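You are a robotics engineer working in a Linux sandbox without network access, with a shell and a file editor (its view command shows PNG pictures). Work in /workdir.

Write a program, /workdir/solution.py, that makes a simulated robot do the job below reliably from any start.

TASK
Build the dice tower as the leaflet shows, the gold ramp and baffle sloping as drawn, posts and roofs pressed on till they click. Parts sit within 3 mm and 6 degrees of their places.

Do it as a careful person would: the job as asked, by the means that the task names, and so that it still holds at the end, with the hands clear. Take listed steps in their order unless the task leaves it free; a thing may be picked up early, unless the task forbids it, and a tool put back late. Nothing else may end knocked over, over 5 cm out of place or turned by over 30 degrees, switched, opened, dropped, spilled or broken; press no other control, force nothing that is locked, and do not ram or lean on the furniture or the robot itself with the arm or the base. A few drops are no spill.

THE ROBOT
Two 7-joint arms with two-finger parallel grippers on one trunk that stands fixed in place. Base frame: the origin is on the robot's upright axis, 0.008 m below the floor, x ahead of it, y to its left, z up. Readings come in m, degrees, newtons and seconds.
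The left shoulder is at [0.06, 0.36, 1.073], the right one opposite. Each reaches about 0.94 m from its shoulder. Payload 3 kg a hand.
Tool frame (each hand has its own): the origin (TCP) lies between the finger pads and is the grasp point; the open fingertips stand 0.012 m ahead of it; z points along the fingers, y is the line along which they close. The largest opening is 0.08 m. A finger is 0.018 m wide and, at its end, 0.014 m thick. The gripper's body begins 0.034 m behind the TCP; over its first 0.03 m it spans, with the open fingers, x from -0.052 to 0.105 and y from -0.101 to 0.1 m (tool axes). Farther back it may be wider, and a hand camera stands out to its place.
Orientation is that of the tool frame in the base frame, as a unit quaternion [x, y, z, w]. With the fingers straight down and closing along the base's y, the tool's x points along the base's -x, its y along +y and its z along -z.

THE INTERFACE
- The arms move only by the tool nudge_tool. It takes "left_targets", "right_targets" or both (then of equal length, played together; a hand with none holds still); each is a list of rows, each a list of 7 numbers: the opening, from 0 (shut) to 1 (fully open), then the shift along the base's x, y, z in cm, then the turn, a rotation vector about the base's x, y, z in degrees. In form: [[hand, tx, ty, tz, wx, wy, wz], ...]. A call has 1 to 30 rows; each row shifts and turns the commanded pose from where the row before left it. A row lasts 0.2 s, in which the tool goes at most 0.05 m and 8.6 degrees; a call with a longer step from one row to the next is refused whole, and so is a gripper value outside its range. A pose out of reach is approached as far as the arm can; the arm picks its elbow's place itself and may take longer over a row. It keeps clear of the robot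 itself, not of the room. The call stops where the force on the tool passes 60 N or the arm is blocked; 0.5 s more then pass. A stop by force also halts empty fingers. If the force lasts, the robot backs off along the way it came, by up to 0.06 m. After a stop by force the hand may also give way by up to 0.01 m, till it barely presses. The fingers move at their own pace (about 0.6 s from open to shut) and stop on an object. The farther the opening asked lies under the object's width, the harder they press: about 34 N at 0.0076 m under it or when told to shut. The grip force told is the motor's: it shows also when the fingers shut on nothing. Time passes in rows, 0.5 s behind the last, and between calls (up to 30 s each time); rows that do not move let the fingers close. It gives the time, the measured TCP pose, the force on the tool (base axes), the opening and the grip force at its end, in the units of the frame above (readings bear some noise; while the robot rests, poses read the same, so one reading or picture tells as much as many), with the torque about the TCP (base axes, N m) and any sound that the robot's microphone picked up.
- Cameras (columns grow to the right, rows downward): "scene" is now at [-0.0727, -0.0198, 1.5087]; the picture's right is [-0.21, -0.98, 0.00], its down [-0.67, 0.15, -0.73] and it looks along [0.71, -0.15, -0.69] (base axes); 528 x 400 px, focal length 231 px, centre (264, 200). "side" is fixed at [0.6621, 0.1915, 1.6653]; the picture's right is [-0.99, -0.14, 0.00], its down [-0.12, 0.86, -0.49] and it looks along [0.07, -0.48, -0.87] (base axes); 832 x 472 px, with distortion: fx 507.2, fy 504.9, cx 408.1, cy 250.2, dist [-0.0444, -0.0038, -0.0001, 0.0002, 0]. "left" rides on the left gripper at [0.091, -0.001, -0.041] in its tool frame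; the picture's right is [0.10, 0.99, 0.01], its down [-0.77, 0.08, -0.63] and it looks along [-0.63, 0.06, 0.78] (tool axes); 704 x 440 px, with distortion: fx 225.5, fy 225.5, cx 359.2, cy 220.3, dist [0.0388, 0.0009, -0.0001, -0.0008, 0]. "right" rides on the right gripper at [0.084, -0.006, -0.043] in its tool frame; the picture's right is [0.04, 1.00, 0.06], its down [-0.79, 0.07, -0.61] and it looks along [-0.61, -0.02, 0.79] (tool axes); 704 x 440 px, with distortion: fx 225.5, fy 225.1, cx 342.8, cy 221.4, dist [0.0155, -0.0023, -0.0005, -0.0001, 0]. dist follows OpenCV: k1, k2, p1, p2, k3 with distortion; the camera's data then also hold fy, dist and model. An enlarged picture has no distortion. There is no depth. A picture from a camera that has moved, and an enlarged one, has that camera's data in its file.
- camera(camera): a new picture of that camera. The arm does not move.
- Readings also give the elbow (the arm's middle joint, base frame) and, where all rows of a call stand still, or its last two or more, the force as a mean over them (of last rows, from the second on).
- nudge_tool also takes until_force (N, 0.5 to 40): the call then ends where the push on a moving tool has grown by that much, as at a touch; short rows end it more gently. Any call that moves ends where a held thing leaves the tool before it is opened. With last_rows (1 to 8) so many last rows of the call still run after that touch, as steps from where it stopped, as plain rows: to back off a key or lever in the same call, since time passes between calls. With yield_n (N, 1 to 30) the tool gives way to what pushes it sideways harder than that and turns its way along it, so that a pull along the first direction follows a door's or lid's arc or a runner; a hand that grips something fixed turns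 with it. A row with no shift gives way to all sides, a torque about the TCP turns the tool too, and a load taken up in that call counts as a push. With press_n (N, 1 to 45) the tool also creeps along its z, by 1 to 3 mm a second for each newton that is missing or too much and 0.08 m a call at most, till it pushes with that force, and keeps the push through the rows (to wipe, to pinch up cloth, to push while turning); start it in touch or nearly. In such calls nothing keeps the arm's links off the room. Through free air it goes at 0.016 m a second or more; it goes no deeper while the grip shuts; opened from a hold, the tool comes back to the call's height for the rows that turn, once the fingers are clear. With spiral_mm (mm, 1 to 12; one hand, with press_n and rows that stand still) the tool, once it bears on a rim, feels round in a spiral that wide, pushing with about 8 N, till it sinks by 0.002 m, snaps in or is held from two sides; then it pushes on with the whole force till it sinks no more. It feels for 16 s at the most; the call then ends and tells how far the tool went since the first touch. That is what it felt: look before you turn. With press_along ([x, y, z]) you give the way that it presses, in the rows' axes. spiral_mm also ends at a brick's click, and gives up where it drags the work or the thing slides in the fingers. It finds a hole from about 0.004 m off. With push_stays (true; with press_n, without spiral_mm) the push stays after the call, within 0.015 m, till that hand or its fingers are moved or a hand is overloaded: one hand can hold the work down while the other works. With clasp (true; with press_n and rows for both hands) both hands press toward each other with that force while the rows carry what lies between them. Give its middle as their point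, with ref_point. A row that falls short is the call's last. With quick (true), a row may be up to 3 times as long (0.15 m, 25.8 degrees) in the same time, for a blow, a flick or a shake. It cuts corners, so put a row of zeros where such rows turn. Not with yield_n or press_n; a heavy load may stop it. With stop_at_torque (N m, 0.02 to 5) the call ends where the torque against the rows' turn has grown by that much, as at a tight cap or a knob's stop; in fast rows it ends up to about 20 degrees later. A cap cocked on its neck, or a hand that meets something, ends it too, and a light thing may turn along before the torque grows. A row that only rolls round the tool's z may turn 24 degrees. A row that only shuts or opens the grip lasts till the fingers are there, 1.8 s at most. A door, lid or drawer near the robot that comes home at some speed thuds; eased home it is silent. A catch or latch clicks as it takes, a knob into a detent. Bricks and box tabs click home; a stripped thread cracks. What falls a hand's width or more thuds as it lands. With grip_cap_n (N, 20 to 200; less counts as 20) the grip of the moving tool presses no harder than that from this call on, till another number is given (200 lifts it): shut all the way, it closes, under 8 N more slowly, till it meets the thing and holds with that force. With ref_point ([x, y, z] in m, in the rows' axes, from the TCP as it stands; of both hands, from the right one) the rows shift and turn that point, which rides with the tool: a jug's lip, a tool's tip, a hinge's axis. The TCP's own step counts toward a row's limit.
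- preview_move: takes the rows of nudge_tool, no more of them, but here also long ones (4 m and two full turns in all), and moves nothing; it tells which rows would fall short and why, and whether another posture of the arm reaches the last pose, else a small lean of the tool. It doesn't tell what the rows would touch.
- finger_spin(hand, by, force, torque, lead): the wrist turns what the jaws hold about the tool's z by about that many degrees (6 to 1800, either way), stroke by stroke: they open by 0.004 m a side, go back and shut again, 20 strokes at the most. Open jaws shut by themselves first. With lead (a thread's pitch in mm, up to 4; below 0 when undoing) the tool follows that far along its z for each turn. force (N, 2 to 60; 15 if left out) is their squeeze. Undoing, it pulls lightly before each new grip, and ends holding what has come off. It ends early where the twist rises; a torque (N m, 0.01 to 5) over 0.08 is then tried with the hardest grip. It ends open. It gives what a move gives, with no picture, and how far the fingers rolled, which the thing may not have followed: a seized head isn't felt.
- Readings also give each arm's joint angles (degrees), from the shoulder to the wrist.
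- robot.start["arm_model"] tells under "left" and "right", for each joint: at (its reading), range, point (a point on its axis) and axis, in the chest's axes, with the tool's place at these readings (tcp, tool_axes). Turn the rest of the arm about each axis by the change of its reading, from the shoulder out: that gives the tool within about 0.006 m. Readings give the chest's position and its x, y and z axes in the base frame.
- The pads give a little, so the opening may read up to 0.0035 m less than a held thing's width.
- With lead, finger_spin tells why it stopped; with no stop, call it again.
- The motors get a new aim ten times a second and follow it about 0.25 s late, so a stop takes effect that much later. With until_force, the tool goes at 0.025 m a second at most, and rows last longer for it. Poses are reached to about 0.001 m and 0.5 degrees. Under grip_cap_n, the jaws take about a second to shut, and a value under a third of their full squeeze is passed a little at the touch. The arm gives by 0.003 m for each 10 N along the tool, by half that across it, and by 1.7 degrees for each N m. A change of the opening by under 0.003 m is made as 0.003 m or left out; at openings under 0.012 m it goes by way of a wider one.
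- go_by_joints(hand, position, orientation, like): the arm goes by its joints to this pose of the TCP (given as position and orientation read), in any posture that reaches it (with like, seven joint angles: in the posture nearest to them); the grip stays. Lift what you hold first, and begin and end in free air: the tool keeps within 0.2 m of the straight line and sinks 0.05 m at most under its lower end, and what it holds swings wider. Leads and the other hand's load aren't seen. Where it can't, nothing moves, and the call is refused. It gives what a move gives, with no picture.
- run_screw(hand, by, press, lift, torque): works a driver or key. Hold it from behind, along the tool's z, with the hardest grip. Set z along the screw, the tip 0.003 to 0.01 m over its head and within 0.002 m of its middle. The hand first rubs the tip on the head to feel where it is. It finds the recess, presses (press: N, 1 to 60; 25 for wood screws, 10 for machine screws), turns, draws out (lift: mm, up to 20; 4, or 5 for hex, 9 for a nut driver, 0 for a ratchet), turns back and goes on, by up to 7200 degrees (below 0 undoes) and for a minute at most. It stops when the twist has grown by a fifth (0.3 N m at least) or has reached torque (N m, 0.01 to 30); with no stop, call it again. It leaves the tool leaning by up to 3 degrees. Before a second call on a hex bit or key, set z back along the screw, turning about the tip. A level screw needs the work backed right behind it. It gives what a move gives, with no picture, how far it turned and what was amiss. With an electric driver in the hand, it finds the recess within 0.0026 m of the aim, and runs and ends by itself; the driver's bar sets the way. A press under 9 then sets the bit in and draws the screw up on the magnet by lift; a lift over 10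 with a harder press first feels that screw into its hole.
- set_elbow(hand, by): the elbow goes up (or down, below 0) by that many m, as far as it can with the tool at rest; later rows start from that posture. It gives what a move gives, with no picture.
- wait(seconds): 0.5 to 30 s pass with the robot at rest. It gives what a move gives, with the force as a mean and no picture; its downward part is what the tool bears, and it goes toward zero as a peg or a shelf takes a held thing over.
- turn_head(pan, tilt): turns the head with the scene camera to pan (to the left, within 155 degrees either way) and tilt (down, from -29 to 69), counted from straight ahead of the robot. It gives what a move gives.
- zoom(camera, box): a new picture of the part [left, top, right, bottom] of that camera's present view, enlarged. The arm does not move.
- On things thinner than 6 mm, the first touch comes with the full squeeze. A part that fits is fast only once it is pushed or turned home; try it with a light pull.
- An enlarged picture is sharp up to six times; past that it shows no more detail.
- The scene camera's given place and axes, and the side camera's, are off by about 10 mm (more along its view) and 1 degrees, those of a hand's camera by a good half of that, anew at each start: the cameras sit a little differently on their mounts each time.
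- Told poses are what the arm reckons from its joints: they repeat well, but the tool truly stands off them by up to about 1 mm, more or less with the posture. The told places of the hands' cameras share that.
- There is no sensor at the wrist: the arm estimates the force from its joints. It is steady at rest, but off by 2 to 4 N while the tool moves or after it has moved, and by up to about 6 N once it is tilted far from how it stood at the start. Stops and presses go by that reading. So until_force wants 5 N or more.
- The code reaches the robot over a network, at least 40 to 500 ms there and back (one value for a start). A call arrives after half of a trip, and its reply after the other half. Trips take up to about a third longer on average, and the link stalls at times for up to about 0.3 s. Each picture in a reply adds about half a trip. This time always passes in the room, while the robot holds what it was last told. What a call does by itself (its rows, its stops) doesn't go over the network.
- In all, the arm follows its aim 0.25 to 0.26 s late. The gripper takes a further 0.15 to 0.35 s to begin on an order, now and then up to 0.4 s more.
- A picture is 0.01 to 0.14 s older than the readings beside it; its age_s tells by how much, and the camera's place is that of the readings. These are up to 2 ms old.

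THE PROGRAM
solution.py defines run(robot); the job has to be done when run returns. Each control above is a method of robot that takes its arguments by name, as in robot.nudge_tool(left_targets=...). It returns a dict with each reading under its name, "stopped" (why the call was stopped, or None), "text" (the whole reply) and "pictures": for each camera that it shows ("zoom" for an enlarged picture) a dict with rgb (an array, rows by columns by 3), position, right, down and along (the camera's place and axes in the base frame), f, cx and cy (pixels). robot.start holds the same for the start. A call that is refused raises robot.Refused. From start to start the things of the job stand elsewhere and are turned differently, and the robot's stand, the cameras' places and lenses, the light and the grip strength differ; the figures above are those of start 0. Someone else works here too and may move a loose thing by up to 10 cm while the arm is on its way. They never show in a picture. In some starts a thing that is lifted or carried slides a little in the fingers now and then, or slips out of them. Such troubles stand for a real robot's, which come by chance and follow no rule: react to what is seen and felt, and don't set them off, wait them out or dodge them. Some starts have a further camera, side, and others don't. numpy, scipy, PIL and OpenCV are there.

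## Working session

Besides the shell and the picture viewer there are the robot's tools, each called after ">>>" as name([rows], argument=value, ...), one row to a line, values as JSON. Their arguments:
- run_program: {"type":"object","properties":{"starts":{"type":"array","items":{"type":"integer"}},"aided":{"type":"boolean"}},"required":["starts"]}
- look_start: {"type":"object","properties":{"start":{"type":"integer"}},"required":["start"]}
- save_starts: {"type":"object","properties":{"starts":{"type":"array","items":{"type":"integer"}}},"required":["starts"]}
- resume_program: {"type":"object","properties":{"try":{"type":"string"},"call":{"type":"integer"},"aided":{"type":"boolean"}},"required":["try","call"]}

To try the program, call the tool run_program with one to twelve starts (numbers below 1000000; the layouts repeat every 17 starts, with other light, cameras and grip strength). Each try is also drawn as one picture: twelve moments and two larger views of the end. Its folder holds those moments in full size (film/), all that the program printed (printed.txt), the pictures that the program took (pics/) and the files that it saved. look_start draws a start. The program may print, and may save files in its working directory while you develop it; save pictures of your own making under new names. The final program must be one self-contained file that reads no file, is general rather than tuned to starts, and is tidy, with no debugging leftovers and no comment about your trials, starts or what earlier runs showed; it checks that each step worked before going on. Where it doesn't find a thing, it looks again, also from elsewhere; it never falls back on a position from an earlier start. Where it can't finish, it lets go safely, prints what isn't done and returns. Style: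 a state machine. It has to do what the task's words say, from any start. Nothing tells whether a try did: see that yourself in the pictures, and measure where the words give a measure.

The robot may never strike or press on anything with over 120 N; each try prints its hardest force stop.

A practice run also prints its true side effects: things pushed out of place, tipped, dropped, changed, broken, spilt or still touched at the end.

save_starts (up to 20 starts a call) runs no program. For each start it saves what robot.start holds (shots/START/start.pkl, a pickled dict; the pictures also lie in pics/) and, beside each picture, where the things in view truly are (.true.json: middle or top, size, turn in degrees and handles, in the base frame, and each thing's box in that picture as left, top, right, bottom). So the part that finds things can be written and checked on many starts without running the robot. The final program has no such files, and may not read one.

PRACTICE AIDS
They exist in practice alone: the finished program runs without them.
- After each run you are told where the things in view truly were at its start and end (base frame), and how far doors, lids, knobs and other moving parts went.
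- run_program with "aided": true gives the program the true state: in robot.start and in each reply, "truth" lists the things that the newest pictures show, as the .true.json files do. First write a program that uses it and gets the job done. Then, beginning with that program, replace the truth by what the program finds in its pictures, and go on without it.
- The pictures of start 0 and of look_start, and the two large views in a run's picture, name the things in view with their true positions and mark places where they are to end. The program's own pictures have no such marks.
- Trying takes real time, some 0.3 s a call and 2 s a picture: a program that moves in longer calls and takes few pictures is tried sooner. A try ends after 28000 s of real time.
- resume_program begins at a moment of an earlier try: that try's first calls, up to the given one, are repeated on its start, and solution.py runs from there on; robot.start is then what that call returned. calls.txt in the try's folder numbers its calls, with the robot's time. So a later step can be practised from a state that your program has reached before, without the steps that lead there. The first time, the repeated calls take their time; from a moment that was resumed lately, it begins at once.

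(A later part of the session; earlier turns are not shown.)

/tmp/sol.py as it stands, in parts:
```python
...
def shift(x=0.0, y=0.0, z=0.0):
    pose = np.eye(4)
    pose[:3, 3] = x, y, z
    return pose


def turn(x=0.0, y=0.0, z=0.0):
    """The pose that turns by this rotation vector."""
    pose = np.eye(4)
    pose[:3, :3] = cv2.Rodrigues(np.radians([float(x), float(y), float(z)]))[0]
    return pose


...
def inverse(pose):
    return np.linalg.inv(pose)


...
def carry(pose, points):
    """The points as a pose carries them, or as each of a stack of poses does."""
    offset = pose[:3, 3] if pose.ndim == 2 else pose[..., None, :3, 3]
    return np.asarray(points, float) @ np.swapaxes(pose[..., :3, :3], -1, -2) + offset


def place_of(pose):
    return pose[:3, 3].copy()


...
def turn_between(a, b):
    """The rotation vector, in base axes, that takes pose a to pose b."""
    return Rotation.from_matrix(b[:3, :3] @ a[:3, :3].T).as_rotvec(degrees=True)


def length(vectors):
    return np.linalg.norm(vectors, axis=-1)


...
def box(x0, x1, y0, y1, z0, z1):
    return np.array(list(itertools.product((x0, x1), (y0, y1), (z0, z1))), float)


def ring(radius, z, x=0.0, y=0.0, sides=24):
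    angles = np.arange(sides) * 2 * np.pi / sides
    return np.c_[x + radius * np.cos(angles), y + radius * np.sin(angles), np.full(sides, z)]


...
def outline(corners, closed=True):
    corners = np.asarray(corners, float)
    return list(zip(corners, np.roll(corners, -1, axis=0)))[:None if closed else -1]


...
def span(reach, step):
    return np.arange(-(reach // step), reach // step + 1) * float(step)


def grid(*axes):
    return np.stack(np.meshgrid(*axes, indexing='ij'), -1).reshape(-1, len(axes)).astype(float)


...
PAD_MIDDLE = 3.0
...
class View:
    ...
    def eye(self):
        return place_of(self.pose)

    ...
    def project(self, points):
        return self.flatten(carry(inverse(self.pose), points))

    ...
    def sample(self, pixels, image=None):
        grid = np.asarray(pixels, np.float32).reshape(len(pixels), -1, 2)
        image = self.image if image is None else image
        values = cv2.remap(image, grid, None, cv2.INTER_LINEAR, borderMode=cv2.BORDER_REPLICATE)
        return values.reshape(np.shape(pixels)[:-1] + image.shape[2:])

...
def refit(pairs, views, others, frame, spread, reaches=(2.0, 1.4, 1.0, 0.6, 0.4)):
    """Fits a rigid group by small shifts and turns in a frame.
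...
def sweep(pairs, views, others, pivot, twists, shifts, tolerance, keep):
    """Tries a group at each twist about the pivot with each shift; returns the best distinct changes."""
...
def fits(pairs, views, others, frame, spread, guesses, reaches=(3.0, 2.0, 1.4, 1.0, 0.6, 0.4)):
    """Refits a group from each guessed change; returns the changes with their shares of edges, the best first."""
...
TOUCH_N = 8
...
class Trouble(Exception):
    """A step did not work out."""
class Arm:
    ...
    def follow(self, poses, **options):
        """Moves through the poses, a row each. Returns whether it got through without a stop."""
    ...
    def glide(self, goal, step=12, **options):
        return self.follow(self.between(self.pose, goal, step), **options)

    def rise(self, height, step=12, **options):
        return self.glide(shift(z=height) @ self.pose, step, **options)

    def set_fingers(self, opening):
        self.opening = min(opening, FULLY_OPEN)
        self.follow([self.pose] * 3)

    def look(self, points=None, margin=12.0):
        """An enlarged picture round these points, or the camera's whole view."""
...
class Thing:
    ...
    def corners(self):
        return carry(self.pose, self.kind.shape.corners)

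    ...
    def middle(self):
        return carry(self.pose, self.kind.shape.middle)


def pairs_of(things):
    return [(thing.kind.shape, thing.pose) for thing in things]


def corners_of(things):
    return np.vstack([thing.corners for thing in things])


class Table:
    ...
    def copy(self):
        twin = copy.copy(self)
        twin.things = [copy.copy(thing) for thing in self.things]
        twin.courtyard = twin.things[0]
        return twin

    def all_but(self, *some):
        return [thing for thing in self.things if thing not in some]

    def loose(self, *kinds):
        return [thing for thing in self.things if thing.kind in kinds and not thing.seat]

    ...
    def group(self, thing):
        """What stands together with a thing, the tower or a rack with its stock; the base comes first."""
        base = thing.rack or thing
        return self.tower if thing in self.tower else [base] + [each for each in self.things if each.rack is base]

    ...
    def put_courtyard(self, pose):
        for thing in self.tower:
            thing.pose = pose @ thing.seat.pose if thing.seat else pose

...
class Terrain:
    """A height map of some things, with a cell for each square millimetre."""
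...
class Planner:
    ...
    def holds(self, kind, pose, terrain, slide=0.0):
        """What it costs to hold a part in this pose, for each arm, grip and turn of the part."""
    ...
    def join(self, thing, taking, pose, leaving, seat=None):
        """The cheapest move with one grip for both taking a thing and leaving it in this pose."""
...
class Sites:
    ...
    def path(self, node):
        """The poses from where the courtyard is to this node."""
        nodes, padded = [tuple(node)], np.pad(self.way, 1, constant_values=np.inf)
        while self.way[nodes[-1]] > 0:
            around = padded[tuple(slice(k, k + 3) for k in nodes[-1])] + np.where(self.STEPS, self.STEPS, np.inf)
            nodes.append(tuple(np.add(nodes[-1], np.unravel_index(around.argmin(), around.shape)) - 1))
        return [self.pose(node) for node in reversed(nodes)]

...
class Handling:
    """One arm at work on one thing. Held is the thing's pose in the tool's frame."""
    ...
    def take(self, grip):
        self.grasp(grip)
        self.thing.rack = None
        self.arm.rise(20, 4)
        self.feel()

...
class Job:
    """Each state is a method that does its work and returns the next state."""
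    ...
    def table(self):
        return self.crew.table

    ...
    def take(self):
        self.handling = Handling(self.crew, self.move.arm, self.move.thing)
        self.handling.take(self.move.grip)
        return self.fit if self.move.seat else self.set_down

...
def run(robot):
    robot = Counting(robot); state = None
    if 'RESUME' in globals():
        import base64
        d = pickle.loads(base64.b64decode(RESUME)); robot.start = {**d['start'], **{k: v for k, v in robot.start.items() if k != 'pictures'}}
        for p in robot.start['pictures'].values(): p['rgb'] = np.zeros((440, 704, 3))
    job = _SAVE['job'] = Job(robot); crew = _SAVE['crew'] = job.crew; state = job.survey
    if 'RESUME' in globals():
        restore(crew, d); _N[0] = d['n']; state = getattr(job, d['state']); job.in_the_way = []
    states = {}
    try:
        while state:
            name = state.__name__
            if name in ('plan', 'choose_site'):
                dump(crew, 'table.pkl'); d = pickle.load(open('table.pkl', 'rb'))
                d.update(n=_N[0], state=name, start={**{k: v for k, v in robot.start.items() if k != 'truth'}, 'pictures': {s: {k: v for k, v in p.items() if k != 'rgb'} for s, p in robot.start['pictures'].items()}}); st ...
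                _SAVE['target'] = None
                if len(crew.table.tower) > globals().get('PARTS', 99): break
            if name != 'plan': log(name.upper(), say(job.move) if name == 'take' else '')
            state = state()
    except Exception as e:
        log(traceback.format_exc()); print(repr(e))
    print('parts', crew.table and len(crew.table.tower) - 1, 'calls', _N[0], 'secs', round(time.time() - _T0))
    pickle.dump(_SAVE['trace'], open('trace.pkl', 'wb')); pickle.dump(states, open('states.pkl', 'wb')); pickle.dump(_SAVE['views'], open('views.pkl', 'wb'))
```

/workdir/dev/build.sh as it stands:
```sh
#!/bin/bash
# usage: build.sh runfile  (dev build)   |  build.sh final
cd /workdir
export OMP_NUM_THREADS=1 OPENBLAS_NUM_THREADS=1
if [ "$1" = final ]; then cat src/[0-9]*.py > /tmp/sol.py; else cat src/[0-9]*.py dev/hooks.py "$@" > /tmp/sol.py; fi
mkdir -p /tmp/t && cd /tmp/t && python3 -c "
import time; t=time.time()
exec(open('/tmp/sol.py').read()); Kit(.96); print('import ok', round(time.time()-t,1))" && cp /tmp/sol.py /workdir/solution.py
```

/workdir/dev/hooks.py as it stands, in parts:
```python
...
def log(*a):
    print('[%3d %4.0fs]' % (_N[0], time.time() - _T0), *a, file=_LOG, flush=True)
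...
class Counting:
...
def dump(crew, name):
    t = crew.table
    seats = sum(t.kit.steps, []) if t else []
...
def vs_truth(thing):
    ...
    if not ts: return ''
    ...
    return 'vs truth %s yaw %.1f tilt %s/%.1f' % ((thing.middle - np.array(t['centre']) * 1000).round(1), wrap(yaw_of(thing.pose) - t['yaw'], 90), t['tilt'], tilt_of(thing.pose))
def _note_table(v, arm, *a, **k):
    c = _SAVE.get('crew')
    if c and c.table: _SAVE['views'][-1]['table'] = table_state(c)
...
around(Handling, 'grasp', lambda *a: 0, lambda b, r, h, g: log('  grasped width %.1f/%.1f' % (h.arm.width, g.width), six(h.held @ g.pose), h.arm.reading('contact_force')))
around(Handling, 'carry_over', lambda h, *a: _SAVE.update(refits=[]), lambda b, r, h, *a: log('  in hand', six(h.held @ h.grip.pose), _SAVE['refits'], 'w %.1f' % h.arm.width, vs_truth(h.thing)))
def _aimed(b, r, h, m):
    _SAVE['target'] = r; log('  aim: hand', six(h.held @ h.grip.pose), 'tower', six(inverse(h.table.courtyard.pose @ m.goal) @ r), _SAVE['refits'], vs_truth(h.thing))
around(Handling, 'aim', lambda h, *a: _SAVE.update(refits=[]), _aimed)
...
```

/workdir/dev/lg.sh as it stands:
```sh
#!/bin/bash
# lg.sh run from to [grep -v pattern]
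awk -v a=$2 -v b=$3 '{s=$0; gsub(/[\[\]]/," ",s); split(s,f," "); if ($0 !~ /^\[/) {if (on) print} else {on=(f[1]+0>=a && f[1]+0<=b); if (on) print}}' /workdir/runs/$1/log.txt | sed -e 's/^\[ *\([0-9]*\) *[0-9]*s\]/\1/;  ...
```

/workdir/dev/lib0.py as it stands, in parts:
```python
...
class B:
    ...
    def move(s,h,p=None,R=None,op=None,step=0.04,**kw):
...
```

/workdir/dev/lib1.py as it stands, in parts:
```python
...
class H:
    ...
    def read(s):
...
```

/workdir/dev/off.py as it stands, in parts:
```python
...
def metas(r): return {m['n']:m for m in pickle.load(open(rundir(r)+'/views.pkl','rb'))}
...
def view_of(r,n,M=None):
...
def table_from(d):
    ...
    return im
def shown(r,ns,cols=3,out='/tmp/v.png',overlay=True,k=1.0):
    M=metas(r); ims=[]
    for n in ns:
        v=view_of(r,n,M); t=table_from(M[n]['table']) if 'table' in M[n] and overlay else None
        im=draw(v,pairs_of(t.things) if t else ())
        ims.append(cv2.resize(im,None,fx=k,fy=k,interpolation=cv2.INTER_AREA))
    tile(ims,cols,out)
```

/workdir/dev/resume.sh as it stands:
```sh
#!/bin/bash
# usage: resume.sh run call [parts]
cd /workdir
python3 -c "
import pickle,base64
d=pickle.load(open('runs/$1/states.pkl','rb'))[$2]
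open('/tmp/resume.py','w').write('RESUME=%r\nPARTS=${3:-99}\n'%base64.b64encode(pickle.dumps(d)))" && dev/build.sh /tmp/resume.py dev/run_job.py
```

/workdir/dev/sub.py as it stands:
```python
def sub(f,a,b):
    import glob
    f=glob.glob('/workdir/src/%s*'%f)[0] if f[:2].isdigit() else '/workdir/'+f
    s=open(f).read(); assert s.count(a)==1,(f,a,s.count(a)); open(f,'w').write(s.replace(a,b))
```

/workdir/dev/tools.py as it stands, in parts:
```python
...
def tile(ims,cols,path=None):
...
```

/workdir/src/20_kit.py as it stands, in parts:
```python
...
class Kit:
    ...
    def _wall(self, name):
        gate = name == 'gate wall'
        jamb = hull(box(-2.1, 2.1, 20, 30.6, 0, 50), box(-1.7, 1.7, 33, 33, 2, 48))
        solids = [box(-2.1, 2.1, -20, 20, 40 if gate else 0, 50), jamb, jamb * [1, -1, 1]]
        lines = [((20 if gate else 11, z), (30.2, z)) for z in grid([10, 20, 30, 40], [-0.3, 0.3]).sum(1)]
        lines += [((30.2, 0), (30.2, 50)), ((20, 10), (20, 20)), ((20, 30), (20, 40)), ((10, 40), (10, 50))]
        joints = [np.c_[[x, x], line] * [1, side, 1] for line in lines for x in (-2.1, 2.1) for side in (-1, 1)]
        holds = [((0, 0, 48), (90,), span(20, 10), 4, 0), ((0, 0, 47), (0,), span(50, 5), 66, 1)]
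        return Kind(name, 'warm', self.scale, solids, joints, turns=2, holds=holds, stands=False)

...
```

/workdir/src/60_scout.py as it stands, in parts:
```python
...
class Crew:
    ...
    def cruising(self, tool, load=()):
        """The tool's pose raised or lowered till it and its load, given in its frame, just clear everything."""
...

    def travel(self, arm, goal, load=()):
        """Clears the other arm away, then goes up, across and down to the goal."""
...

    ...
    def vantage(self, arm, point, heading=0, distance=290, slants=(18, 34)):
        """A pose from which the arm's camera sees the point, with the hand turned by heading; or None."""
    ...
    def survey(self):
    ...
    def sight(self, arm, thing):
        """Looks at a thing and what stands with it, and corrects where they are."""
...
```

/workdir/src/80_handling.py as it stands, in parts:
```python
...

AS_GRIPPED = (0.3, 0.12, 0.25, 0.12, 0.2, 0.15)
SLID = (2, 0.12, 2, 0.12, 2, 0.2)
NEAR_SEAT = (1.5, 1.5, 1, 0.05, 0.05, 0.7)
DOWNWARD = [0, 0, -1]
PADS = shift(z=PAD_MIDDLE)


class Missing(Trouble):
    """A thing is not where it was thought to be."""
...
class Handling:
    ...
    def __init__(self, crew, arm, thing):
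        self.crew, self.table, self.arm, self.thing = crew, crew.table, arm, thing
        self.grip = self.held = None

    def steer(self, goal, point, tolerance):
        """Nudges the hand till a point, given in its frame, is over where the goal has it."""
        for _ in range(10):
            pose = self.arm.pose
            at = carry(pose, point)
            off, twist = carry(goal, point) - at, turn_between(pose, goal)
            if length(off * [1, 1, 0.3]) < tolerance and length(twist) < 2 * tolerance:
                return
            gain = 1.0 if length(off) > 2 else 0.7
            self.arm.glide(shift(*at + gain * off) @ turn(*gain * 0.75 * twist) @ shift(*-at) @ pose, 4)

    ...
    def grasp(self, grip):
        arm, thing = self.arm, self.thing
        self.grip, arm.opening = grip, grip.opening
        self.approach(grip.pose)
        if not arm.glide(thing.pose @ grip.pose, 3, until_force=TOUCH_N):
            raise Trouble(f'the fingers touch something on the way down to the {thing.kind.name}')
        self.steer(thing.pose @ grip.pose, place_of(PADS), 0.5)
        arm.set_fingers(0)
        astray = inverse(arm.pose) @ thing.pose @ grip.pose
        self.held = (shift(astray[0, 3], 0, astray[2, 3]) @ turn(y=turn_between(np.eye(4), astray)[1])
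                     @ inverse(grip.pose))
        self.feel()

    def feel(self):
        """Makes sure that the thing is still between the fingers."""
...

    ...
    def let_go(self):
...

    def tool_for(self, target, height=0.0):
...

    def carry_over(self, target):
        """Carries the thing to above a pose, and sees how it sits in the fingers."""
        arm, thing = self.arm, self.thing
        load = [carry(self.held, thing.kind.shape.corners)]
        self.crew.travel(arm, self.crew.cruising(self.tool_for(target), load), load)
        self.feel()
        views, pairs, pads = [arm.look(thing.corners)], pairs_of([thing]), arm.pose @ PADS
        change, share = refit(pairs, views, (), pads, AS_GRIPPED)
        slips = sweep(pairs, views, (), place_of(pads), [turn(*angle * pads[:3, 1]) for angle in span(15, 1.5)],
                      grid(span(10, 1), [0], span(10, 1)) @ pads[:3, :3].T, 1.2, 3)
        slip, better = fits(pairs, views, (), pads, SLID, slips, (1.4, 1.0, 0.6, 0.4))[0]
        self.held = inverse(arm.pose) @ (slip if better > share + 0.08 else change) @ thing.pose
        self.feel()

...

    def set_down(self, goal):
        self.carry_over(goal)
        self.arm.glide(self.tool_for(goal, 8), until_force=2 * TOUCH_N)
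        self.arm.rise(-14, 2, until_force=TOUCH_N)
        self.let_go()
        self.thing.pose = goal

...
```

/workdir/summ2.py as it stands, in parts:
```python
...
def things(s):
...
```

```bash
cd /workdir && cat > /tmp/q.py <<'E'
exec(open('/workdir/dev/off.py').read())
for r in ('016_start7','016_start3','016_start10','016_start11','016_start14','016_start16'):
    M=metas(r); got={}
    for n,m in M.items():
        for t in m['truth'] or []:
            if t['name'] in('dice ramp','tower courtyard','dice baffle','battlement crown'): got[t['name']]=t
    s=m['table']['scale']; c=got['tower courtyard']
    print(r,'scale %.3f'%s,[(k.split()[-1],round(1000*(t['centre'][2]-c['centre'][2])/s,1),t['tilt']) for k,t in got.items()], c.get('size'))
M=metas('016_start7')
print([(n,[(t['centre'],t['tilt']) for t in m['truth'] if 'ramp' in t['name']]) for n,m in M.items() if 175<n<200])
E
python3 /tmp/q.py; dev/lg.sh 016_start7 90 192 'aim|steer|!' | cut -c1-100
```

```text
016_start7 scale 0.928 [('courtyard', np.float64(0.0), 0), ('ramp', np.float64(14.0), 0), ('baffle', np.float64(66.8), 0), ('crown', np.float64(-5.4), 0)] [0.104, 0.188, 0.028]
016_start3 scale 0.930 [('courtyard', np.float64(0.0), 0), ('ramp', np.float64(12.9), 0), ('baffle', np.float64(65.6), 0), ('crown', np.float64(115.0), 0)] [0.104, 0.188, 0.028]
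016_start10 scale 0.934 [('courtyard', np.float64(0.0), 0), ('ramp', np.float64(12.9), 0), ('baffle', np.float64(66.4), 0), ('crown', np.float64(115.7), 0)] [0.105, 0.189, 0.028]
016_start11 scale 0.952 [('courtyard', np.float64(0.0), 0), ('ramp', np.float64(12.6), 0), ('baffle', np.float64(66.2), 0), ('crown', np.float64(114.5), 0)] [0.106, 0.191, 0.028]
016_start14 scale 0.961 [('courtyard', np.float64(0.0), 0), ('ramp', np.float64(12.5), 0), ('baffle', np.float64(65.6), 0), ('crown', np.float64(115.5), 0)] [0.107, 0.194, 0.029]
016_start16 scale 0.929 [('courtyard', np.float64(0.0), 0), ('ramp', np.float64(12.9), 0), ('baffle', np.float64(66.7), 0), ('crown', np.float64(-5.4), 0)] [0.104, 0.187, 0.028]
[(177, [([0.707, -0.305, 0.777], 3)]), (178, [([0.707, -0.305, 0.777], 3)]), (188, [([0.709, -0.303, 0.767], 0)]), (190, [([0.709, -0.303, 0.767], 0)]), (197, [([0.709, -0.303, 0.767], 0)]), (198, [([0.709, -0.303, 0.767], 0)])]
95 {'uf': 8} STOP at [0.08 0.3 2.8 -0.01 0.17 -0.01] F [-0.9 -0.5 0.2] w 45.4 
106 {'uf': 8} STOP at [0.26 -0.12 2.74 -0.06 0.32 0.13] F [-1.3 -0.7 -1.3] w 45.4 
120 {'uf': 8} STOP at [-0.44 0.62 2.25 -0.06 0.35 0.21] F [-1.2 -1. -0.8] w 45.4 
134 {'uf': 8} STOP at [0.4 0.25 2.57 -0.01 0.03 0.09] F [-0.8 -1. -0.2] w 45.4 
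148 {'uf': 8} STOP at [-0.58 1.19 2.47 0.03 0.18 -0.02] F [-1.2 -0.7 0.8] w 45.4 
153 {'uf': 8} STOP at [-0.51 0.17 2.55 0.1 -0.18 0.02] F [-1.1 0.1 0.8] w 45.4 
161 {'uf': 8} STOP at [0.18 -0.72 2.4 0.07 -0.12 0.1] F [-1.5 -0.5 0.8] w 45.4 
175 {'uf': 8} STOP at [1.05 1.09 2.29 0.01 0.08 0.16] F [-0.8 -0.5 -0.8] w 45.4 
183 {'uf': 8} STOP at [0.34 1.91 1.89 0.04 0.23 -0.13] F [-1.1 -0.8 -0.1] w 45.4 
186 TAKE post by right width 17 lean +0 cost 0.0 [35. 35. -9.]
188 sight post [0.3 -0.29 0.1 0.05] [0.85 0.85 0.64] T [0.4 -1.3 0.9] yaw -0.4 tilt 0/0.0
190 sight post [0.04 -0.07 0. 0.01] [0.83 0.83 0.49] T [0.3 -1.2 0.9] yaw -0.4 tilt 0/0.0
```

```bash
cd /workdir && python3 - <<'E'
import sys; sys.path.insert(0,'dev')
from sub import sub
s=open('src/80_handling.py').read()
a=s.index("    def carry_over(self, target):"); b=s.index("    def set_down(self, goal):")
s=s[:a]+'''    def see_held(self, views, others=(), doubt=0.2):
        """Sees how the thing sits in the fingers.

        One camera leaves much open, so it counts as gripped, or as slid down,
        unless another pose shows a share of its edges that is larger by doubt.
        """
        self.held = self.gripped
        self.feel()
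        pairs, pads = pairs_of([self.thing]), self.arm.pose @ PADS
        downs = np.array([way * depth for way in (np.array(DOWNWARD), pads[:3, 2]) for depth in range(2, 25)])
        anywhere = grid(span(14, 1), [0], span(20, 1)) @ pads[:3, :3].T
        swings = [turn(*angle * pads[:3, 1]) for angle in span(24, 1.5)]
        found = [refit(pairs, views, others, pads, AS_GRIPPED)]
        for twists, shifts, spread, handicap in (([np.eye(4)], downs, AS_GRIPPED, 0.03), (swings, anywhere, SLID, doubt)):
            guesses = sweep(pairs, views, (), place_of(pads), twists, shifts, 1.2, 3)
            change, share = fits(pairs, views, others, pads, spread, guesses, (1.4, 1.0, 0.6, 0.4))[0]
            found.append((change, share - handicap))
        self.held = inverse(self.arm.pose) @ max(found, key=lambda fit: fit[1])[0] @ self.thing.pose
        self.feel()

    def carry_over(self, target):
        """Carries the thing to above a pose, and sees how it sits in the fingers."""
        arm, thing = self.arm, self.thing
        load = [carry(self.held, thing.kind.shape.corners)]
        arrived = self.crew.travel(arm, self.crew.cruising(self.tool_for(target), load), load)
        self.feel()
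        if not arrived:
            raise Trouble(f'the arm does not get through with the {thing.kind.name}')
        self.see_held([arm.look([thing.corners, thing.corners - [0, 0, 12]])])

    def aim(self, move, doubt):
        """From just above it, sees the seat and the thing in the same pictures. Returns the pose to aim for."""
        arm, thing, tower = self.arm, self.thing, pairs_of(self.table.tower)
        self.feel()
        target = self.table.courtyard.pose @ move.goal
        foot = thing.corners[thing.corners[:, 2] < thing.corners[:, 2].min() + 12]
        views = [arm.look(corners_of([thing, *self.table.tower]), 5), arm.look([foot, foot - [0, 0, 20]], 10)]
        self.see_held(views, tower, doubt)
        return refit(tower, views, pairs_of([thing]), shift(z=move.seat.ledges[0]) @ target, NEAR_SEAT)[0] @ target

    def lowest_hold(self, move):
        """How near its seat the fingers can bring the thing."""
        terrain = Terrain(self.table.all_but(self.thing), self.table.level)
        rises = terrain.rises(self.arm, self.tool_for(self.table.courtyard.pose @ move.goal), self.grip.opening)
        return max(rises[rises <= move.seat.slide], default=move.seat.slide)

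    def height_over(self, target):
        self.feel()
        return self.thing.pose[2, 3] - target[2, 3]

    def lower(self, target, height):
        """Lowers the thing to this height over the target, or till it touches. Returns the height that it got to."""
        self.arm.rise(height - self.height_over(target), 2, until_force=TOUCH_N)
        return self.height_over(target)

    def jiggle(self):
        """Works the thing past a tight mouth, in small circles under a light push."""
        pose, foot = self.arm.pose, place_of(self.thing.pose)
        self.arm.follow([shift(*foot + offset - [0, 0, 0.6 * row]) @ turn(z=0.8 * np.sin(row)) @ shift(*-foot) @ pose
                         for row, offset in enumerate([*ring(0.6, 0, sides=4), *ring(1.2, 0, sides=8), np.zeros(3)])],
                        until_force=JIGGLE_N)

    def press(self):
        """Presses the thing down, harder each time, till it clicks."""
        arm = self.arm
        for force, step in ((18, 2), (28, 2), (40, 2), (40, 4)):
            if not arm.clicked:
                arm.rise(-force, step, until_force=force)
        return arm.clicked

    def insert(self, move):
        """Brings the thing home in its seat; where it lands on a ledge, looks and aims anew."""
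        arm, seat = self.arm, move.seat
        for nudges in NUDGES:
            self.carry_over(self.table.courtyard.pose @ move.goal)
            self.crew.sight(arm, self.table.courtyard)
            low, arm.clicked = self.lowest_hold(move), False
            end = low if seat.slide else -6
            for nudge, doubt in zip(nudges, itertools.cycle((0.2, 0.2, 0.03))):
                arm.glide(self.tool_for(self.table.courtyard.pose @ move.goal, seat.ledges[0] + 8), 8)
                target = shift(*nudge) @ self.aim(move, doubt)
                self.steer(self.tool_for(target, seat.ledges[0] + 2.5), place_of(self.held), 0.3)
                if low + 1.5 < self.lower(target, end) < seat.ledges[-1] + 3 and not arm.clicked:
                    self.jiggle()
                    self.lower(target, end)
                inside = self.height_over(target) < max(5, (low + seat.ledges[-1]) / 2)
                if (arm.clicked or inside and self.press()) if seat.clicks else inside:
                    return
        raise Trouble(f'the {self.thing.kind.name} does not go into its seat')

    def fit(self, move):
        self.insert(move)
        self.let_go()
        self.thing.seat = move.seat
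        self.table.put_courtyard(self.table.courtyard.pose)

'''+s[b:]
open('src/80_handling.py','w').write(s)
sub('80',"if low + 1.5 < self.lower(target, end) < seat.ledges[-1] + 3 and not arm.clicked:","if max(low + 1, seat.ledges[-1] / 2) < self.lower(target, end) < seat.ledges[-1] + 3:")
sub('80',"PADS = shift(z=PAD_MIDDLE)\n","PADS = shift(z=PAD_MIDDLE)\nJIGGLE_N = 20\nNUDGES = np.zeros((3, 3)), ring(0.9, 0, sides=4), ring(1.8, 0, sides=6)\n")
sub('80',"""        for _ in range(10):
            pose = self.arm.pose""","""        for gain in (1, 0.7, 0.6, 0.5, 0.4):
            pose = self.arm.pose""")
sub('80',"""            gain = 1.0 if length(off) > 2 else 0.7
""","""            gain = 1 if length(off) > 2 else gain
""")
sub('80',"self.grip = self.held = None","self.grip = self.gripped = self.held = None")
sub('80',"""        self.held = (shift(astray[0, 3], 0, astray[2, 3]) @ turn(y=turn_between(np.eye(4), astray)[1])
                     @ inverse(grip.pose))""","""        self.held = self.gripped = (shift(astray[0, 3], 0, astray[2, 3]) @ turn(y=turn_between(np.eye(4), astray)[1])
                                    @ inverse(grip.pose))""")
sub('80',"AS_GRIPPED = (0.3, 0.12, 0.25, 0.12, 0.2, 0.15)\nSLID = (2, 0.12, 2, 0.12, 2, 0.2)","AS_GRIPPED = (0.3, 0.12, 0.25, 0.08, 0.2, 0)\nSLID = (2, 0.12, 2, 0.08, 2, 0)")
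sub('20',"holds = [((0, 0, 48), (90,), span(20, 10), 4, 0), ((0, 0, 47), (0,), span(50, 5), 66, 1)]","holds = [((0, 0, 43), (90,), span(20, 10), 4, 0), ((0, 0, 44), (0,), span(50, 5), 66, 1)]")
sub('dev/hooks.py',"def _aimed(b, r, h, m):","def _aimed(b, r, h, m, *a):")
sub('dev/hooks.py',"_SAVE['refits'], 'w %.1f' % h.arm.width, vs_truth(h.thing)))","hyp(), 'w %.1f' % h.arm.width, vs_truth(h.thing)))")
sub('dev/hooks.py',"@ r), _SAVE['refits'], vs_truth","@ r), hyp(), vs_truth")
sub('dev/hooks.py',"def _note_table(","def hyp(): r = _SAVE['refits']; return [r[0], max(r[1:4]), max(r[4:7])] + r[7:]\ndef _note_table(")
E
for r in 016_start16 016_start7 016_start1; do python3 -c "
import pickle;print(list(pickle.load(open('runs/$r/states.pkl','rb'))))"; done; grep TAKE runs/016_start16/log.txt | cut -c1-80
```

```text
[68, 82, 102, 123, 148, 183, 212, 238, 261, 301, 332, 356, 380, 418, 450]
[63, 73, 186, 215, 240, 270, 303, 332, 384, 457, 480, 511, 540, 620]
[75, 89, 114, 134, 169]
[102  735s] TAKE ramp by left width 46 lean +8 cost 2.6 [ 0.  0. -3.]
[123  771s] TAKE post by right width 17 lean +0 cost 0.0 [35. 35. -9.]
[148  816s] TAKE post by right width 17 lean +0 cost 0.0 [-35.  35.  -9.]
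[183  866s] TAKE post by right width 17 lean +0 cost 0.0 [ 35. -35.  -9.]
[212  908s] TAKE post by right width 17 lean +5 cost 0.3 [-35. -35.  -9.]
[238  947s] TAKE gate wall by right width 4 lean +0 cost 0.5 [-35.   0.   0.]
[261  982s] TAKE plain wall by right width 4 lean +0 cost 0.5 [ -0. -35.   0.]
[301 1038s] TAKE plain wall by right width 61 lean +0 cost 3.0 [ 0. 35.  0.]
[332 1077s] TAKE plain wall by right width 4 lean +0 cost 0.4 [35. -0.  0.]
[356 1116s] TAKE baffle by left width 45 lean -5 cost 2.3 [ 0.  0. 46.]
[380 1149s] TAKE window wall by right width 4 lean +0 cost 0.0 [35. -0. 50.]
[418 1203s] TAKE window wall by right width 4 lean +0 cost 0.0 [ 0. 35. 50.]
[450 1244s] TAKE window wall by right width 4 lean +10 cost 1.2 [ -0. -35.  50.]
```

```bash
cd /workdir && dev/resume.sh 016_start16 261
```

```text
import ok 2.6
```

>>> resume_program(try="016_start16", call=261, aided=true)

```text
start 16: the program ran to its end; ended at 578 s after 38 calls; force stops 0; side effects: none; picture: runs/017_start16/film.png
truly, at the start (base frame, m): tower courtyard middle [0.716, -0.285, 0.76], turned -101.0 degrees; dice ramp middle [0.899, 0.089, 0.761], turned -83.0 degrees; gate wall middle [0.722, -0.055, 0.773], turned -100.0 degrees; window wall middle [0.637, -0.518, 0.773], turned -100.0 degrees; plain wall middle [0.762, -0.062, 0.773], turned -100.0 degrees; window wall middle [0.718, -0.532, 0.773], turned -100.0 degrees; plain wall middle [0.678, -0.525, 0.773], turned 80.0 degrees; window wall middle [0.802, -0.07, 0.773], turned 80.0 degrees; plain wall middle [0.758, -0.539, 0.773], turned 80.0 degrees; window wall middle [0.842, -0.077, 0.773], turned 80.0 degrees; dice baffle middle [0.722, 0.049, 0.76], turned -132.0 degrees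; battlement crown middle [0.74, -0.69, 0.755], turned -78.0 degrees; grooved post middle [0.704, -0.154, 0.81], turned -100.0 degrees; grooved post middle [0.744, -0.161, 0.81], turned -100.0 degrees; grooved post middle [0.784, -0.168, 0.81], turned -100.0 degrees; grooved post middle [0.824, -0.175, 0.81], turned -100.0 degrees
truly, at the end (base frame, m): tower courtyard middle [0.591, -0.149, 0.76], turned 169.0 degrees; dice ramp middle [0.584, -0.19, 0.772], turned 169.0 degrees; gate wall middle [0.59, -0.155, 0.784], turned 170.0 degrees; window wall middle [0.637, -0.518, 0.773], turned -100.0 degrees; plain wall middle [0.762, -0.062, 0.773], turned -100.0 degrees; window wall middle [0.718, -0.532, 0.773], turned -100.0 degrees; plain wall middle [0.618, -0.197, 0.784], turned 79.0 degrees; window wall middle [0.802, -0.07, 0.773], turned 80.0 degrees; plain wall middle [0.759, -0.539, 0.773], turned 80.0 degrees; window wall middle [0.842, -0.077, 0.773], turned 80.0 degrees; dice baffle middle [0.722, 0.049, 0.76], turned -132.0 degrees; battlement crown middle [0.74, -0.69, 0.755], turned -78.0 degrees; grooved post middle [0.542, -0.218, 0.812], turned -101.0 degrees; grooved post middle [0.625, -0.162, 0.812], turned -11.0 degrees; grooved post middle [0.612, -0.231, 0.812], turned -11.0 degrees; grooved post middle [0.555, -0.148, 0.812], turned -10.0 degrees
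Missing('the plain wall is not where it was')
parts 7 calls 299 secs 378
```

```bash
cd /workdir; grep '^\[' runs/017_start16/log.txt | sed 's/  */ /g' | cut -c1-210
```

```text
[261 324s] TAKE plain wall by right width 4 lean +0 cost 0.6 [ 0. 35. 0.]
[263 328s] sight plain wall [ 0.47 0.27 0.19 -0.01] [0.68 0.68 0.39] vs truth [ 0.5 -0.7 0.3] yaw -0.6 tilt 0/0.0
[265 330s] sight plain wall [ 0.24 -0.37 -0.25 -0.05] [0.68 0.65 0.65] vs truth [ 0.3 -0.3 0.1] yaw -0.6 tilt 0/0.0
[272 335s] grasped width 3.3/3.7 [ 0.06 -0. 0.1 -0. -0.18 0. ] [ 0.8 -1.1 -1. ]
[273 336s] FIT 
[275 342s] in hand [-0.02 -0.2 -0.05 -0.06 -0.11 0. ] [0.73, 0.67, 0.72] w 3.3 vs truth [ 0.6 0. -0.1] yaw 0.1 tilt 0/0.4
[276 344s] sight courtyard [-0.18 0.1 0.13 -0.01] [0.82 0.82 0.4 ] vs truth [1.4 0.5 1.6] yaw 0.0 tilt 0/0.0
[279 349s] aim: hand [ 0.32 -0.48 0. -0.1 -0.12 0. ] tower [-0.12 0.11 -0.08 0.03 0. 0.01] [0.74, 0.74, 0.79] vs truth [ 1.3 0.2 -0.2] yaw 0.1 tilt 0/0.1
[284 354s] steered 5 [-0.62 0.09 -0.36] [0.01 0.09 0.08]
[286 364s] {'until_force': 8} free at [ 0.12 -0.02 22.51 0.15 0.08 -0.34] F [-0.6 0.3 -1.5] w 3.3 
[289 367s] TAKE plain wall by right width 61 lean +0 cost 3.0 [35. -0. 0.]
[291 370s] sight plain wall [ 0.34 -0.36 -0.02 0.1 ] [0.66 0.66 0.53] vs truth [ 0.4 -0.9 0.1] yaw -0.5 tilt 0/0.0
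[293 372s] sight plain wall [ 0.25 0.14 -0.01 -0.03] [0.76 0.76 0.46] vs truth [ 0.2 -1. 0. ] yaw -0.6 tilt 0/0.0
[297 375s] grasped width 60.9/61.3 [-0.22 0. -0.2 -0. 0.23 0. ] [-1.5 -1.8 -1.4]
[298 377s] FIT 
[299 378s] ! stopped in row 6 (right hand): the held thing left the tool; the commanded pose is now the measured one
[299 378s] carry_over TROUBLE the plain wall is not where it was shares [0.76 0.76 0.46]
[299 378s] Traceback (most recent call last):
```

```bash
cd /workdir && cat > /tmp/q.py <<'E'
exec(open('/workdir/dev/off.py').read())
import re
ims=[]
def face(r,n):
    M=metas(r); v=view_of(r,n,M); t=table_from(M[n]['table']); w=max(t.things,key=lambda x:x.pose[2,3]); s=t.kit.scale
    side=2*np.sign(carry(inverse(w.pose),v.eye)[0])
    ys=np.arange(-36,36,1/6); zs=np.arange(54,-4,-1/6)
    P=np.stack([np.full((len(zs),len(ys)),side),*np.meshgrid(ys,zs)],-1)*s
    im=v.sample(v.project(carry(w.pose,P)),v.rgb.astype(np.float32)).clip(0,255).astype(np.uint8).copy()
    for y in range(-30,31,10): cv2.putText(im,str(y),(int((y+36)*6),12),0,.4,(255,255,0)); cv2.line(im,(int((y+36)*6),0),(int((y+36)*6),20),(255,255,0))
    for z in range(0,51,5): cv2.putText(im,str(z),(0,int((54-z)*6)),0,.4,(255,255,0)); cv2.line(im,(0,int((54-z)*6)),(16,int((54-z)*6)),(255,255,0))
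    ims.append(im)
L=open('/workdir/runs/016_start14/log.txt').read()
n=int(re.search(r'TAKE gate.*?\[ *(\d+) +\d+s\] +in hand',L,re.S)[1])
face('016_start14',440); face('016_start14',n); face('016_start13',312)
tile(ims,3,'/tmp/v.png')
E
python3 /tmp/q.py
```

```text
(no output)
```

View /tmp/v.png

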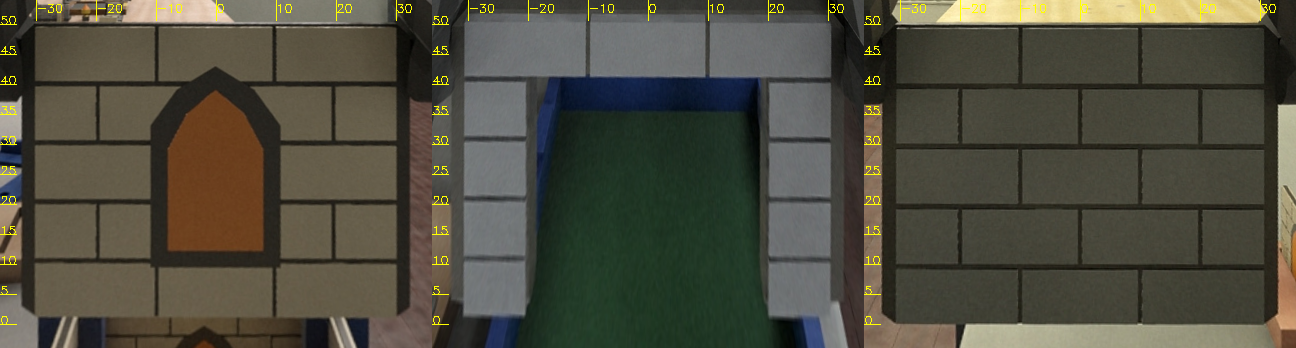

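```bash
cd /workdir && dev/lg.sh 016_start13 298 308 | cut -c1-60; cat > /tmp/q.py <<'E'
exec(open('/workdir/dev/off.py').read())
import re
ims=[]
def face(r,n):
    M=metas(r); v=view_of(r,n,M); t=table_from(M[n]['table']); w=min([x for x in t.things if x.kind.name.endswith('wall')],key=lambda x:length((x.middle-place_of(M[n]['tool']))[:2])); s=t.kit.scale
    side=2*np.sign(carry(inverse(w.pose),v.eye)[0])
    ys=np.arange(-40,40,1/8); zs=np.arange(58,28,-1/8)
    P=np.stack([np.full((len(zs),len(ys)),side),*np.meshgrid(ys,zs)],-1)*s
    im=v.sample(v.project(carry(w.pose,P)),v.rgb.astype(np.float32)); im=(255*(im/255)**.6).clip(0,255).astype(np.uint8).copy()
    ims.append(im)
L=open('/workdir/runs/016_start13/log.txt').read()
n=int(re.search(r'TAKE plain wall by left width 62.*?sight.*?\[ *(\d+) +\d+s\] +sight',L,re.S)[1])
face('016_start13',n); face('017_start16',293)
tile(ims,2,'/tmp/v.png')
E
python3 /tmp/q.py
```

```text
299 TAKE plain wall by left width 62 lean +15 cost 5.5 [36. 
301 sight plain wall [-0.32 1.06 0.17 0.06] [0.73 0.72 0.49]
303 sight plain wall [-0.05 -0.03 0.35 0.06] [0.76 0.76 0.66
```

View /tmp/v.png

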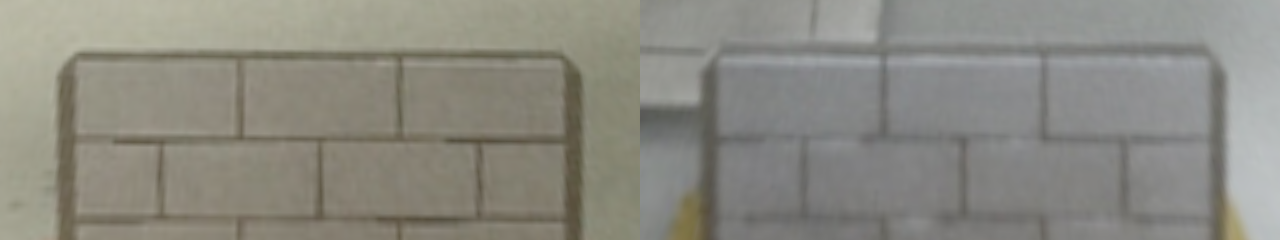

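```bash
cd /workdir && python3 - <<'E'
import sys; sys.path.insert(0,'dev')
from sub import sub
sub('20',"""        joints = [np.c_""","""        if name == 'window wall':
            lines += outline([(0, 11.5), (8, 11.5), (8, 29), (5, 35), (0, 39)], closed=False)
            lines += outline([(10.7, 10), (10.7, 33), (6.5, 39), (0, 43)], closed=False)
        joints = [np.c_""")
E
cat > dev/run_drop.py <<'E'
def run(robot):
    robot = Counting(robot)
    job = _SAVE['job'] = Job(robot); crew = _SAVE['crew'] = job.crew
    cases = []
    try:
        crew.survey(); t = crew.table; kit = t.kit
        rng = np.random.default_rng(int(t.level * 1000))
        walls = lambda: t.loose(kit.gate, kit.plain, kit.window)
        racks = t.loose(kit.wall_rack)
        todo = [rng.choice(t.group(r)[1:]) for r in racks] + t.loose(kit.ramp) + [rng.choice(t.loose(kit.roof))] + t.loose(kit.baffle, kit.crown)
        todo += list(rng.choice(t.loose(kit.post), 2, replace=False))
        for r, w in zip(racks, todo[:2]): todo.append(max(t.group(r)[1:], key=lambda x: length(x.middle - w.middle)))
        for thing in todo:
            p = job.planner; kind = thing.kind
            c = p.holds(kind, thing.pose, p.terrain([thing])); m = p.join(thing, c, thing.pose, c)
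            if not m.arm: log('no grip', kind.name); continue
            log('TAKE', kind.name); h = job.handling = Handling(crew, m.arm, thing); arm = m.arm
            try: h.take(m.grip)
            except Trouble: arm.set_fingers(m.grip.opening); continue
            old = shift(z=-20) @ thing.pose
            arm.rise(rng.uniform(20, 90), 28); arm.set_fingers(m.grip.opening)
            t.things.remove(thing); mid = np.r_[thing.middle[:2], t.level]
            region = np.vstack([mid + box(-100, 100, -100, 100, 0, 30), carry(old, kind.shape.corners)])
            arm.opening = 80; ns = []
            for heading in np.array([100, 45, -15, -75, -135, -190]) * arm.outward:
                pose = crew.vantage(arm, mid + [0, 0, 20], heading, slants=(22, 34))
                if pose is not None and crew.travel(arm, pose): ns.append(arm.look(region, 0).n)
            cases.append((kind.name, old, ns)); log('dropped', kind.name, ns, vs_truth(thing))
    except Exception as e:
        log(traceback.format_exc()); print(repr(e))
    print('cases', len(cases), 'calls', _N[0], 'secs', round(time.time() - _T0))
    pickle.dump(cases, open('cases.pkl', 'wb')); pickle.dump(_SAVE['views'], open('views.pkl', 'wb'))
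E
dev/build.sh dev/run_drop.py
```

```text
import ok 2.6
```

>>> run_program(starts=[0,3,8,14], aided=true)

```text
start 0: the program ran to its end; ended at 811 s after 314 calls; force stops 0; side effects: none; picture: runs/018_start0/film.png
truly, at the start (base frame, m): tower courtyard middle [0.769, -0.309, 0.762], turned -90.0 degrees; dice ramp middle [0.793, -0.009, 0.763], turned -112.0 degrees; gate wall middle [0.699, -0.572, 0.776], turned 76.0 degrees; window wall middle [0.616, -0.551, 0.776], turned -104.0 degrees; plain wall middle [0.658, -0.561, 0.776], turned -104.0 degrees; window wall middle [0.729, -0.095, 0.776], turned -104.0 degrees; plain wall middle [0.741, -0.582, 0.776], turned -104.0 degrees; window wall middle [0.771, -0.105, 0.776], turned 76.0 degrees; plain wall middle [0.854, -0.126, 0.776], turned -104.0 degrees; window wall middle [0.813, -0.115, 0.776], turned -104.0 degrees; dice baffle middle [0.705, 0.052, 0.762], turned -115.0 degrees; battlement crown middle [0.697, -0.77, 0.757], turned -121.0 degrees; grooved post middle [0.705, -0.192, 0.814], turned -104.0 degrees; grooved post middle [0.747, -0.202, 0.814], turned -104.0 degrees; grooved post middle [0.789, -0.212, 0.814], turned -104.0 degrees; grooved post middle [0.83, -0.223, 0.814], turned -104.0 degrees
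truly, at the end (base frame, m): tower courtyard middle [0.769, -0.309, 0.762], turned -90.0 degrees; dice ramp middle [0.79, -0.011, 0.763], turned -114.0 degrees; gate wall middle [0.699, -0.571, 0.776], turned 76.0 degrees; window wall middle [0.616, -0.551, 0.776], turned -104.0 degrees; plain wall middle [0.658, -0.561, 0.776], turned -104.0 degrees; window wall middle [0.73, -0.095, 0.776], turned -104.0 degrees; plain wall middle [0.741, -0.582, 0.776], turned -104.0 degrees; window wall middle [0.771, -0.105, 0.776], turned 76.0 degrees; plain wall middle [0.854, -0.126, 0.776], turned -104.0 degrees; window wall middle [0.813, -0.115, 0.776], turned -104.0 degrees; dice baffle middle [0.676, -0.016, 0.762], turned -115.0 degrees; battlement crown middle [0.697, -0.771, 0.757], turned -119.0 degrees; grooved post middle [0.705, -0.192, 0.814], turned -104.0 degrees; grooved post middle [0.747, -0.202, 0.814], turned -104.0 degrees; grooved post middle [0.789, -0.212, 0.814], turned -104.0 degrees; grooved post middle [0.83, -0.223, 0.814], turned -104.0 degrees
cases 8 calls 314 secs 596

start 3: the program ran to its end; ended at 666 s after 300 calls; force stops 0; side effects: keep post2 is still touched; keep post3 is still touched; picture: runs/018_start3/film.png
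truly, at the start (base frame, m): tower courtyard middle [0.828, -0.185, 0.749], turned -131.0 degrees; dice ramp middle [0.783, 0.135, 0.75], turned -86.0 degrees; gate wall middle [0.814, 0.046, 0.762], turned -91.0 degrees; window wall middle [0.855, 0.045, 0.762], turned -91.0 degrees; plain wall middle [0.773, 0.047, 0.762], turned -91.0 degrees; window wall middle [0.762, -0.423, 0.762], turned -91.0 degrees; plain wall middle [0.721, -0.422, 0.762], turned -91.0 degrees; window wall middle [0.803, -0.424, 0.762], turned -91.0 degrees; plain wall middle [0.732, 0.048, 0.762], turned -91.0 degrees; window wall middle [0.844, -0.425, 0.762], turned -91.0 degrees; dice baffle middle [0.637, 0.152, 0.749], turned -101.0 degrees; battlement crown middle [0.731, -0.574, 0.743], turned -107.0 degrees; grooved post middle [0.73, -0.052, 0.798], turned -91.0 degrees; grooved post middle [0.771, -0.053, 0.798], turned -91.0 degrees; grooved post middle [0.812, -0.054, 0.798], turned -91.0 degrees; grooved post middle [0.853, -0.055, 0.798], turned -91.0 degrees
truly, at the end (base frame, m): tower courtyard middle [0.828, -0.185, 0.749], turned -131.0 degrees; dice ramp middle [0.787, 0.127, 0.75], turned -77.0 degrees; gate wall middle [0.814, 0.046, 0.762], turned -91.0 degrees; window wall middle [0.855, 0.045, 0.762], turned -91.0 degrees; plain wall middle [0.773, 0.047, 0.762], turned -91.0 degrees; window wall middle [0.761, -0.423, 0.762], turned -92.0 degrees; plain wall middle [0.721, -0.422, 0.762], turned -91.0 degrees; window wall middle [0.803, -0.424, 0.762], turned -91.0 degrees; plain wall middle [0.732, 0.048, 0.762], turned -91.0 degrees; window wall middle [0.843, -0.425, 0.762], turned -91.0 degrees; dice baffle middle [0.639, 0.15, 0.749], turned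 -103.0 degrees; battlement crown middle [0.732, -0.575, 0.743], turned -106.0 degrees; grooved post middle [0.73, -0.052, 0.798], turned -91.0 degrees; grooved post middle [0.771, -0.053, 0.798], turned -91.0 degrees; grooved post middle [0.811, -0.054, 0.799], turned -91.0 degrees; grooved post middle [0.853, -0.056, 0.798], turned -92.0 degrees
cases 9 calls 300 secs 449

start 8: the program ran to its end; ended at 613 s after 323 calls; force stops 0; side effects: none; picture: runs/018_start8/film.png
truly, at the start (base frame, m): tower courtyard middle [0.738, -0.174, 0.746], turned -99.0 degrees; dice ramp middle [0.892, 0.23, 0.747], turned -44.0 degrees; gate wall middle [0.809, -0.423, 0.759], turned -93.0 degrees; window wall middle [0.793, 0.048, 0.759], turned 87.0 degrees; plain wall middle [0.75, 0.051, 0.759], turned -93.0 degrees; window wall middle [0.835, 0.046, 0.759], turned -93.0 degrees; plain wall middle [0.682, -0.416, 0.759], turned 87.0 degrees; window wall middle [0.766, -0.421, 0.759], turned -93.0 degrees; plain wall middle [0.708, 0.053, 0.759], turned 87.0 degrees; window wall middle [0.724, -0.419, 0.759], turned 87.0 degrees; dice baffle middle [0.692, 0.186, 0.746], turned -51.0 degrees; battlement crown middle [0.854, -0.527, 0.74], turned -72.0 degrees; grooved post middle [0.702, -0.047, 0.797], turned -93.0 degrees; grooved post middle [0.745, -0.049, 0.797], turned -93.0 degrees; grooved post middle [0.787, -0.052, 0.797], turned -93.0 degrees; grooved post middle [0.829, -0.054, 0.797], turned -93.0 degrees
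truly, at the end (base frame, m): tower courtyard middle [0.738, -0.174, 0.746], turned -99.0 degrees; dice ramp middle [0.872, 0.208, 0.747], turned -44.0 degrees; gate wall middle [0.809, -0.424, 0.759], turned -93.0 degrees; window wall middle [0.791, 0.048, 0.759], turned 87.0 degrees; plain wall middle [0.75, 0.051, 0.759], turned -93.0 degrees; window wall middle [0.835, 0.046, 0.759], turned -93.0 degrees; plain wall middle [0.682, -0.416, 0.759], turned 87.0 degrees; window wall middle [0.766, -0.421, 0.759], turned -93.0 degrees; plain wall middle [0.708, 0.046, 0.765], turned 87.0 degrees; window wall middle [0.724, -0.419, 0.759], turned 87.0 degrees; dice baffle middle [0.692, 0.186, 0.746], turned -52.0 degrees; battlement crown middle [0.865, -0.531, 0.74], turned -58.0 degrees; grooved post middle [0.703, -0.047, 0.797], turned -93.0 degrees; grooved post middle [0.745, -0.049, 0.797], turned -93.0 degrees; grooved post middle [0.787, -0.052, 0.797], turned -93.0 degrees; grooved post middle [0.829, -0.054, 0.797], turned -93.0 degrees
cases 10 calls 323 secs 430

start 14: the program ran to its end; ended at 505 s after 268 calls; force stops 0; side effects: none; picture: runs/018_start14/film.png
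truly, at the start (base frame, m): tower courtyard middle [0.784, -0.204, 0.751], turned -78.0 degrees; dice ramp middle [0.784, 0.087, 0.752], turned -53.0 degrees; gate wall middle [0.847, -0.004, 0.764], turned 84.0 degrees; window wall middle [0.671, -0.458, 0.764], turned -96.0 degrees; plain wall middle [0.797, -0.472, 0.764], turned 84.0 degrees; window wall middle [0.713, -0.463, 0.764], turned -96.0 degrees; plain wall middle [0.755, -0.467, 0.764], turned 84.0 degrees; window wall middle [0.805, 0.0, 0.764], turned 84.0 degrees; plain wall middle [0.721, 0.009, 0.764], turned 84.0 degrees; window wall middle [0.763, 0.005, 0.764], turned 84.0 degrees; dice baffle middle [0.647, 0.121, 0.751], turned -87.0 degrees; battlement crown middle [0.704, -0.59, 0.746], turned -116.0 degrees; grooved post middle [0.71, -0.09, 0.802], turned -96.0 degrees; grooved post middle [0.752, -0.095, 0.802], turned -96.0 degrees; grooved post middle [0.794, -0.099, 0.802], turned -96.0 degrees; grooved post middle [0.836, -0.104, 0.802], turned -96.0 degrees
truly, at the end (base frame, m): tower courtyard middle [0.784, -0.204, 0.751], turned -78.0 degrees; dice ramp middle [0.778, 0.083, 0.752], turned -53.0 degrees; gate wall middle [0.847, -0.004, 0.764], turned 84.0 degrees; window wall middle [0.671, -0.459, 0.764], turned -96.0 degrees; plain wall middle [0.797, -0.472, 0.764], turned 84.0 degrees; window wall middle [0.713, -0.463, 0.764], turned -96.0 degrees; plain wall middle [0.756, -0.467, 0.764], turned 84.0 degrees; window wall middle [0.805, 0.0, 0.764], turned 84.0 degrees; plain wall middle [0.722, 0.009, 0.764], turned 84.0 degrees; window wall middle [0.763, 0.005, 0.764], turned 84.0 degrees; dice baffle middle [0.729, 0.175, 0.751], turned -93.0 degrees;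 battlement crown middle [0.705, -0.591, 0.746], turned -112.0 degrees; grooved post middle [0.71, -0.09, 0.802], turned -96.0 degrees; grooved post middle [0.752, -0.095, 0.802], turned -96.0 degrees; grooved post middle [0.861, -0.057, 0.745], turned -3.0 degrees; grooved post middle [0.832, -0.103, 0.803], turned -96.0 degrees
cases 8 calls 268 secs 386
```

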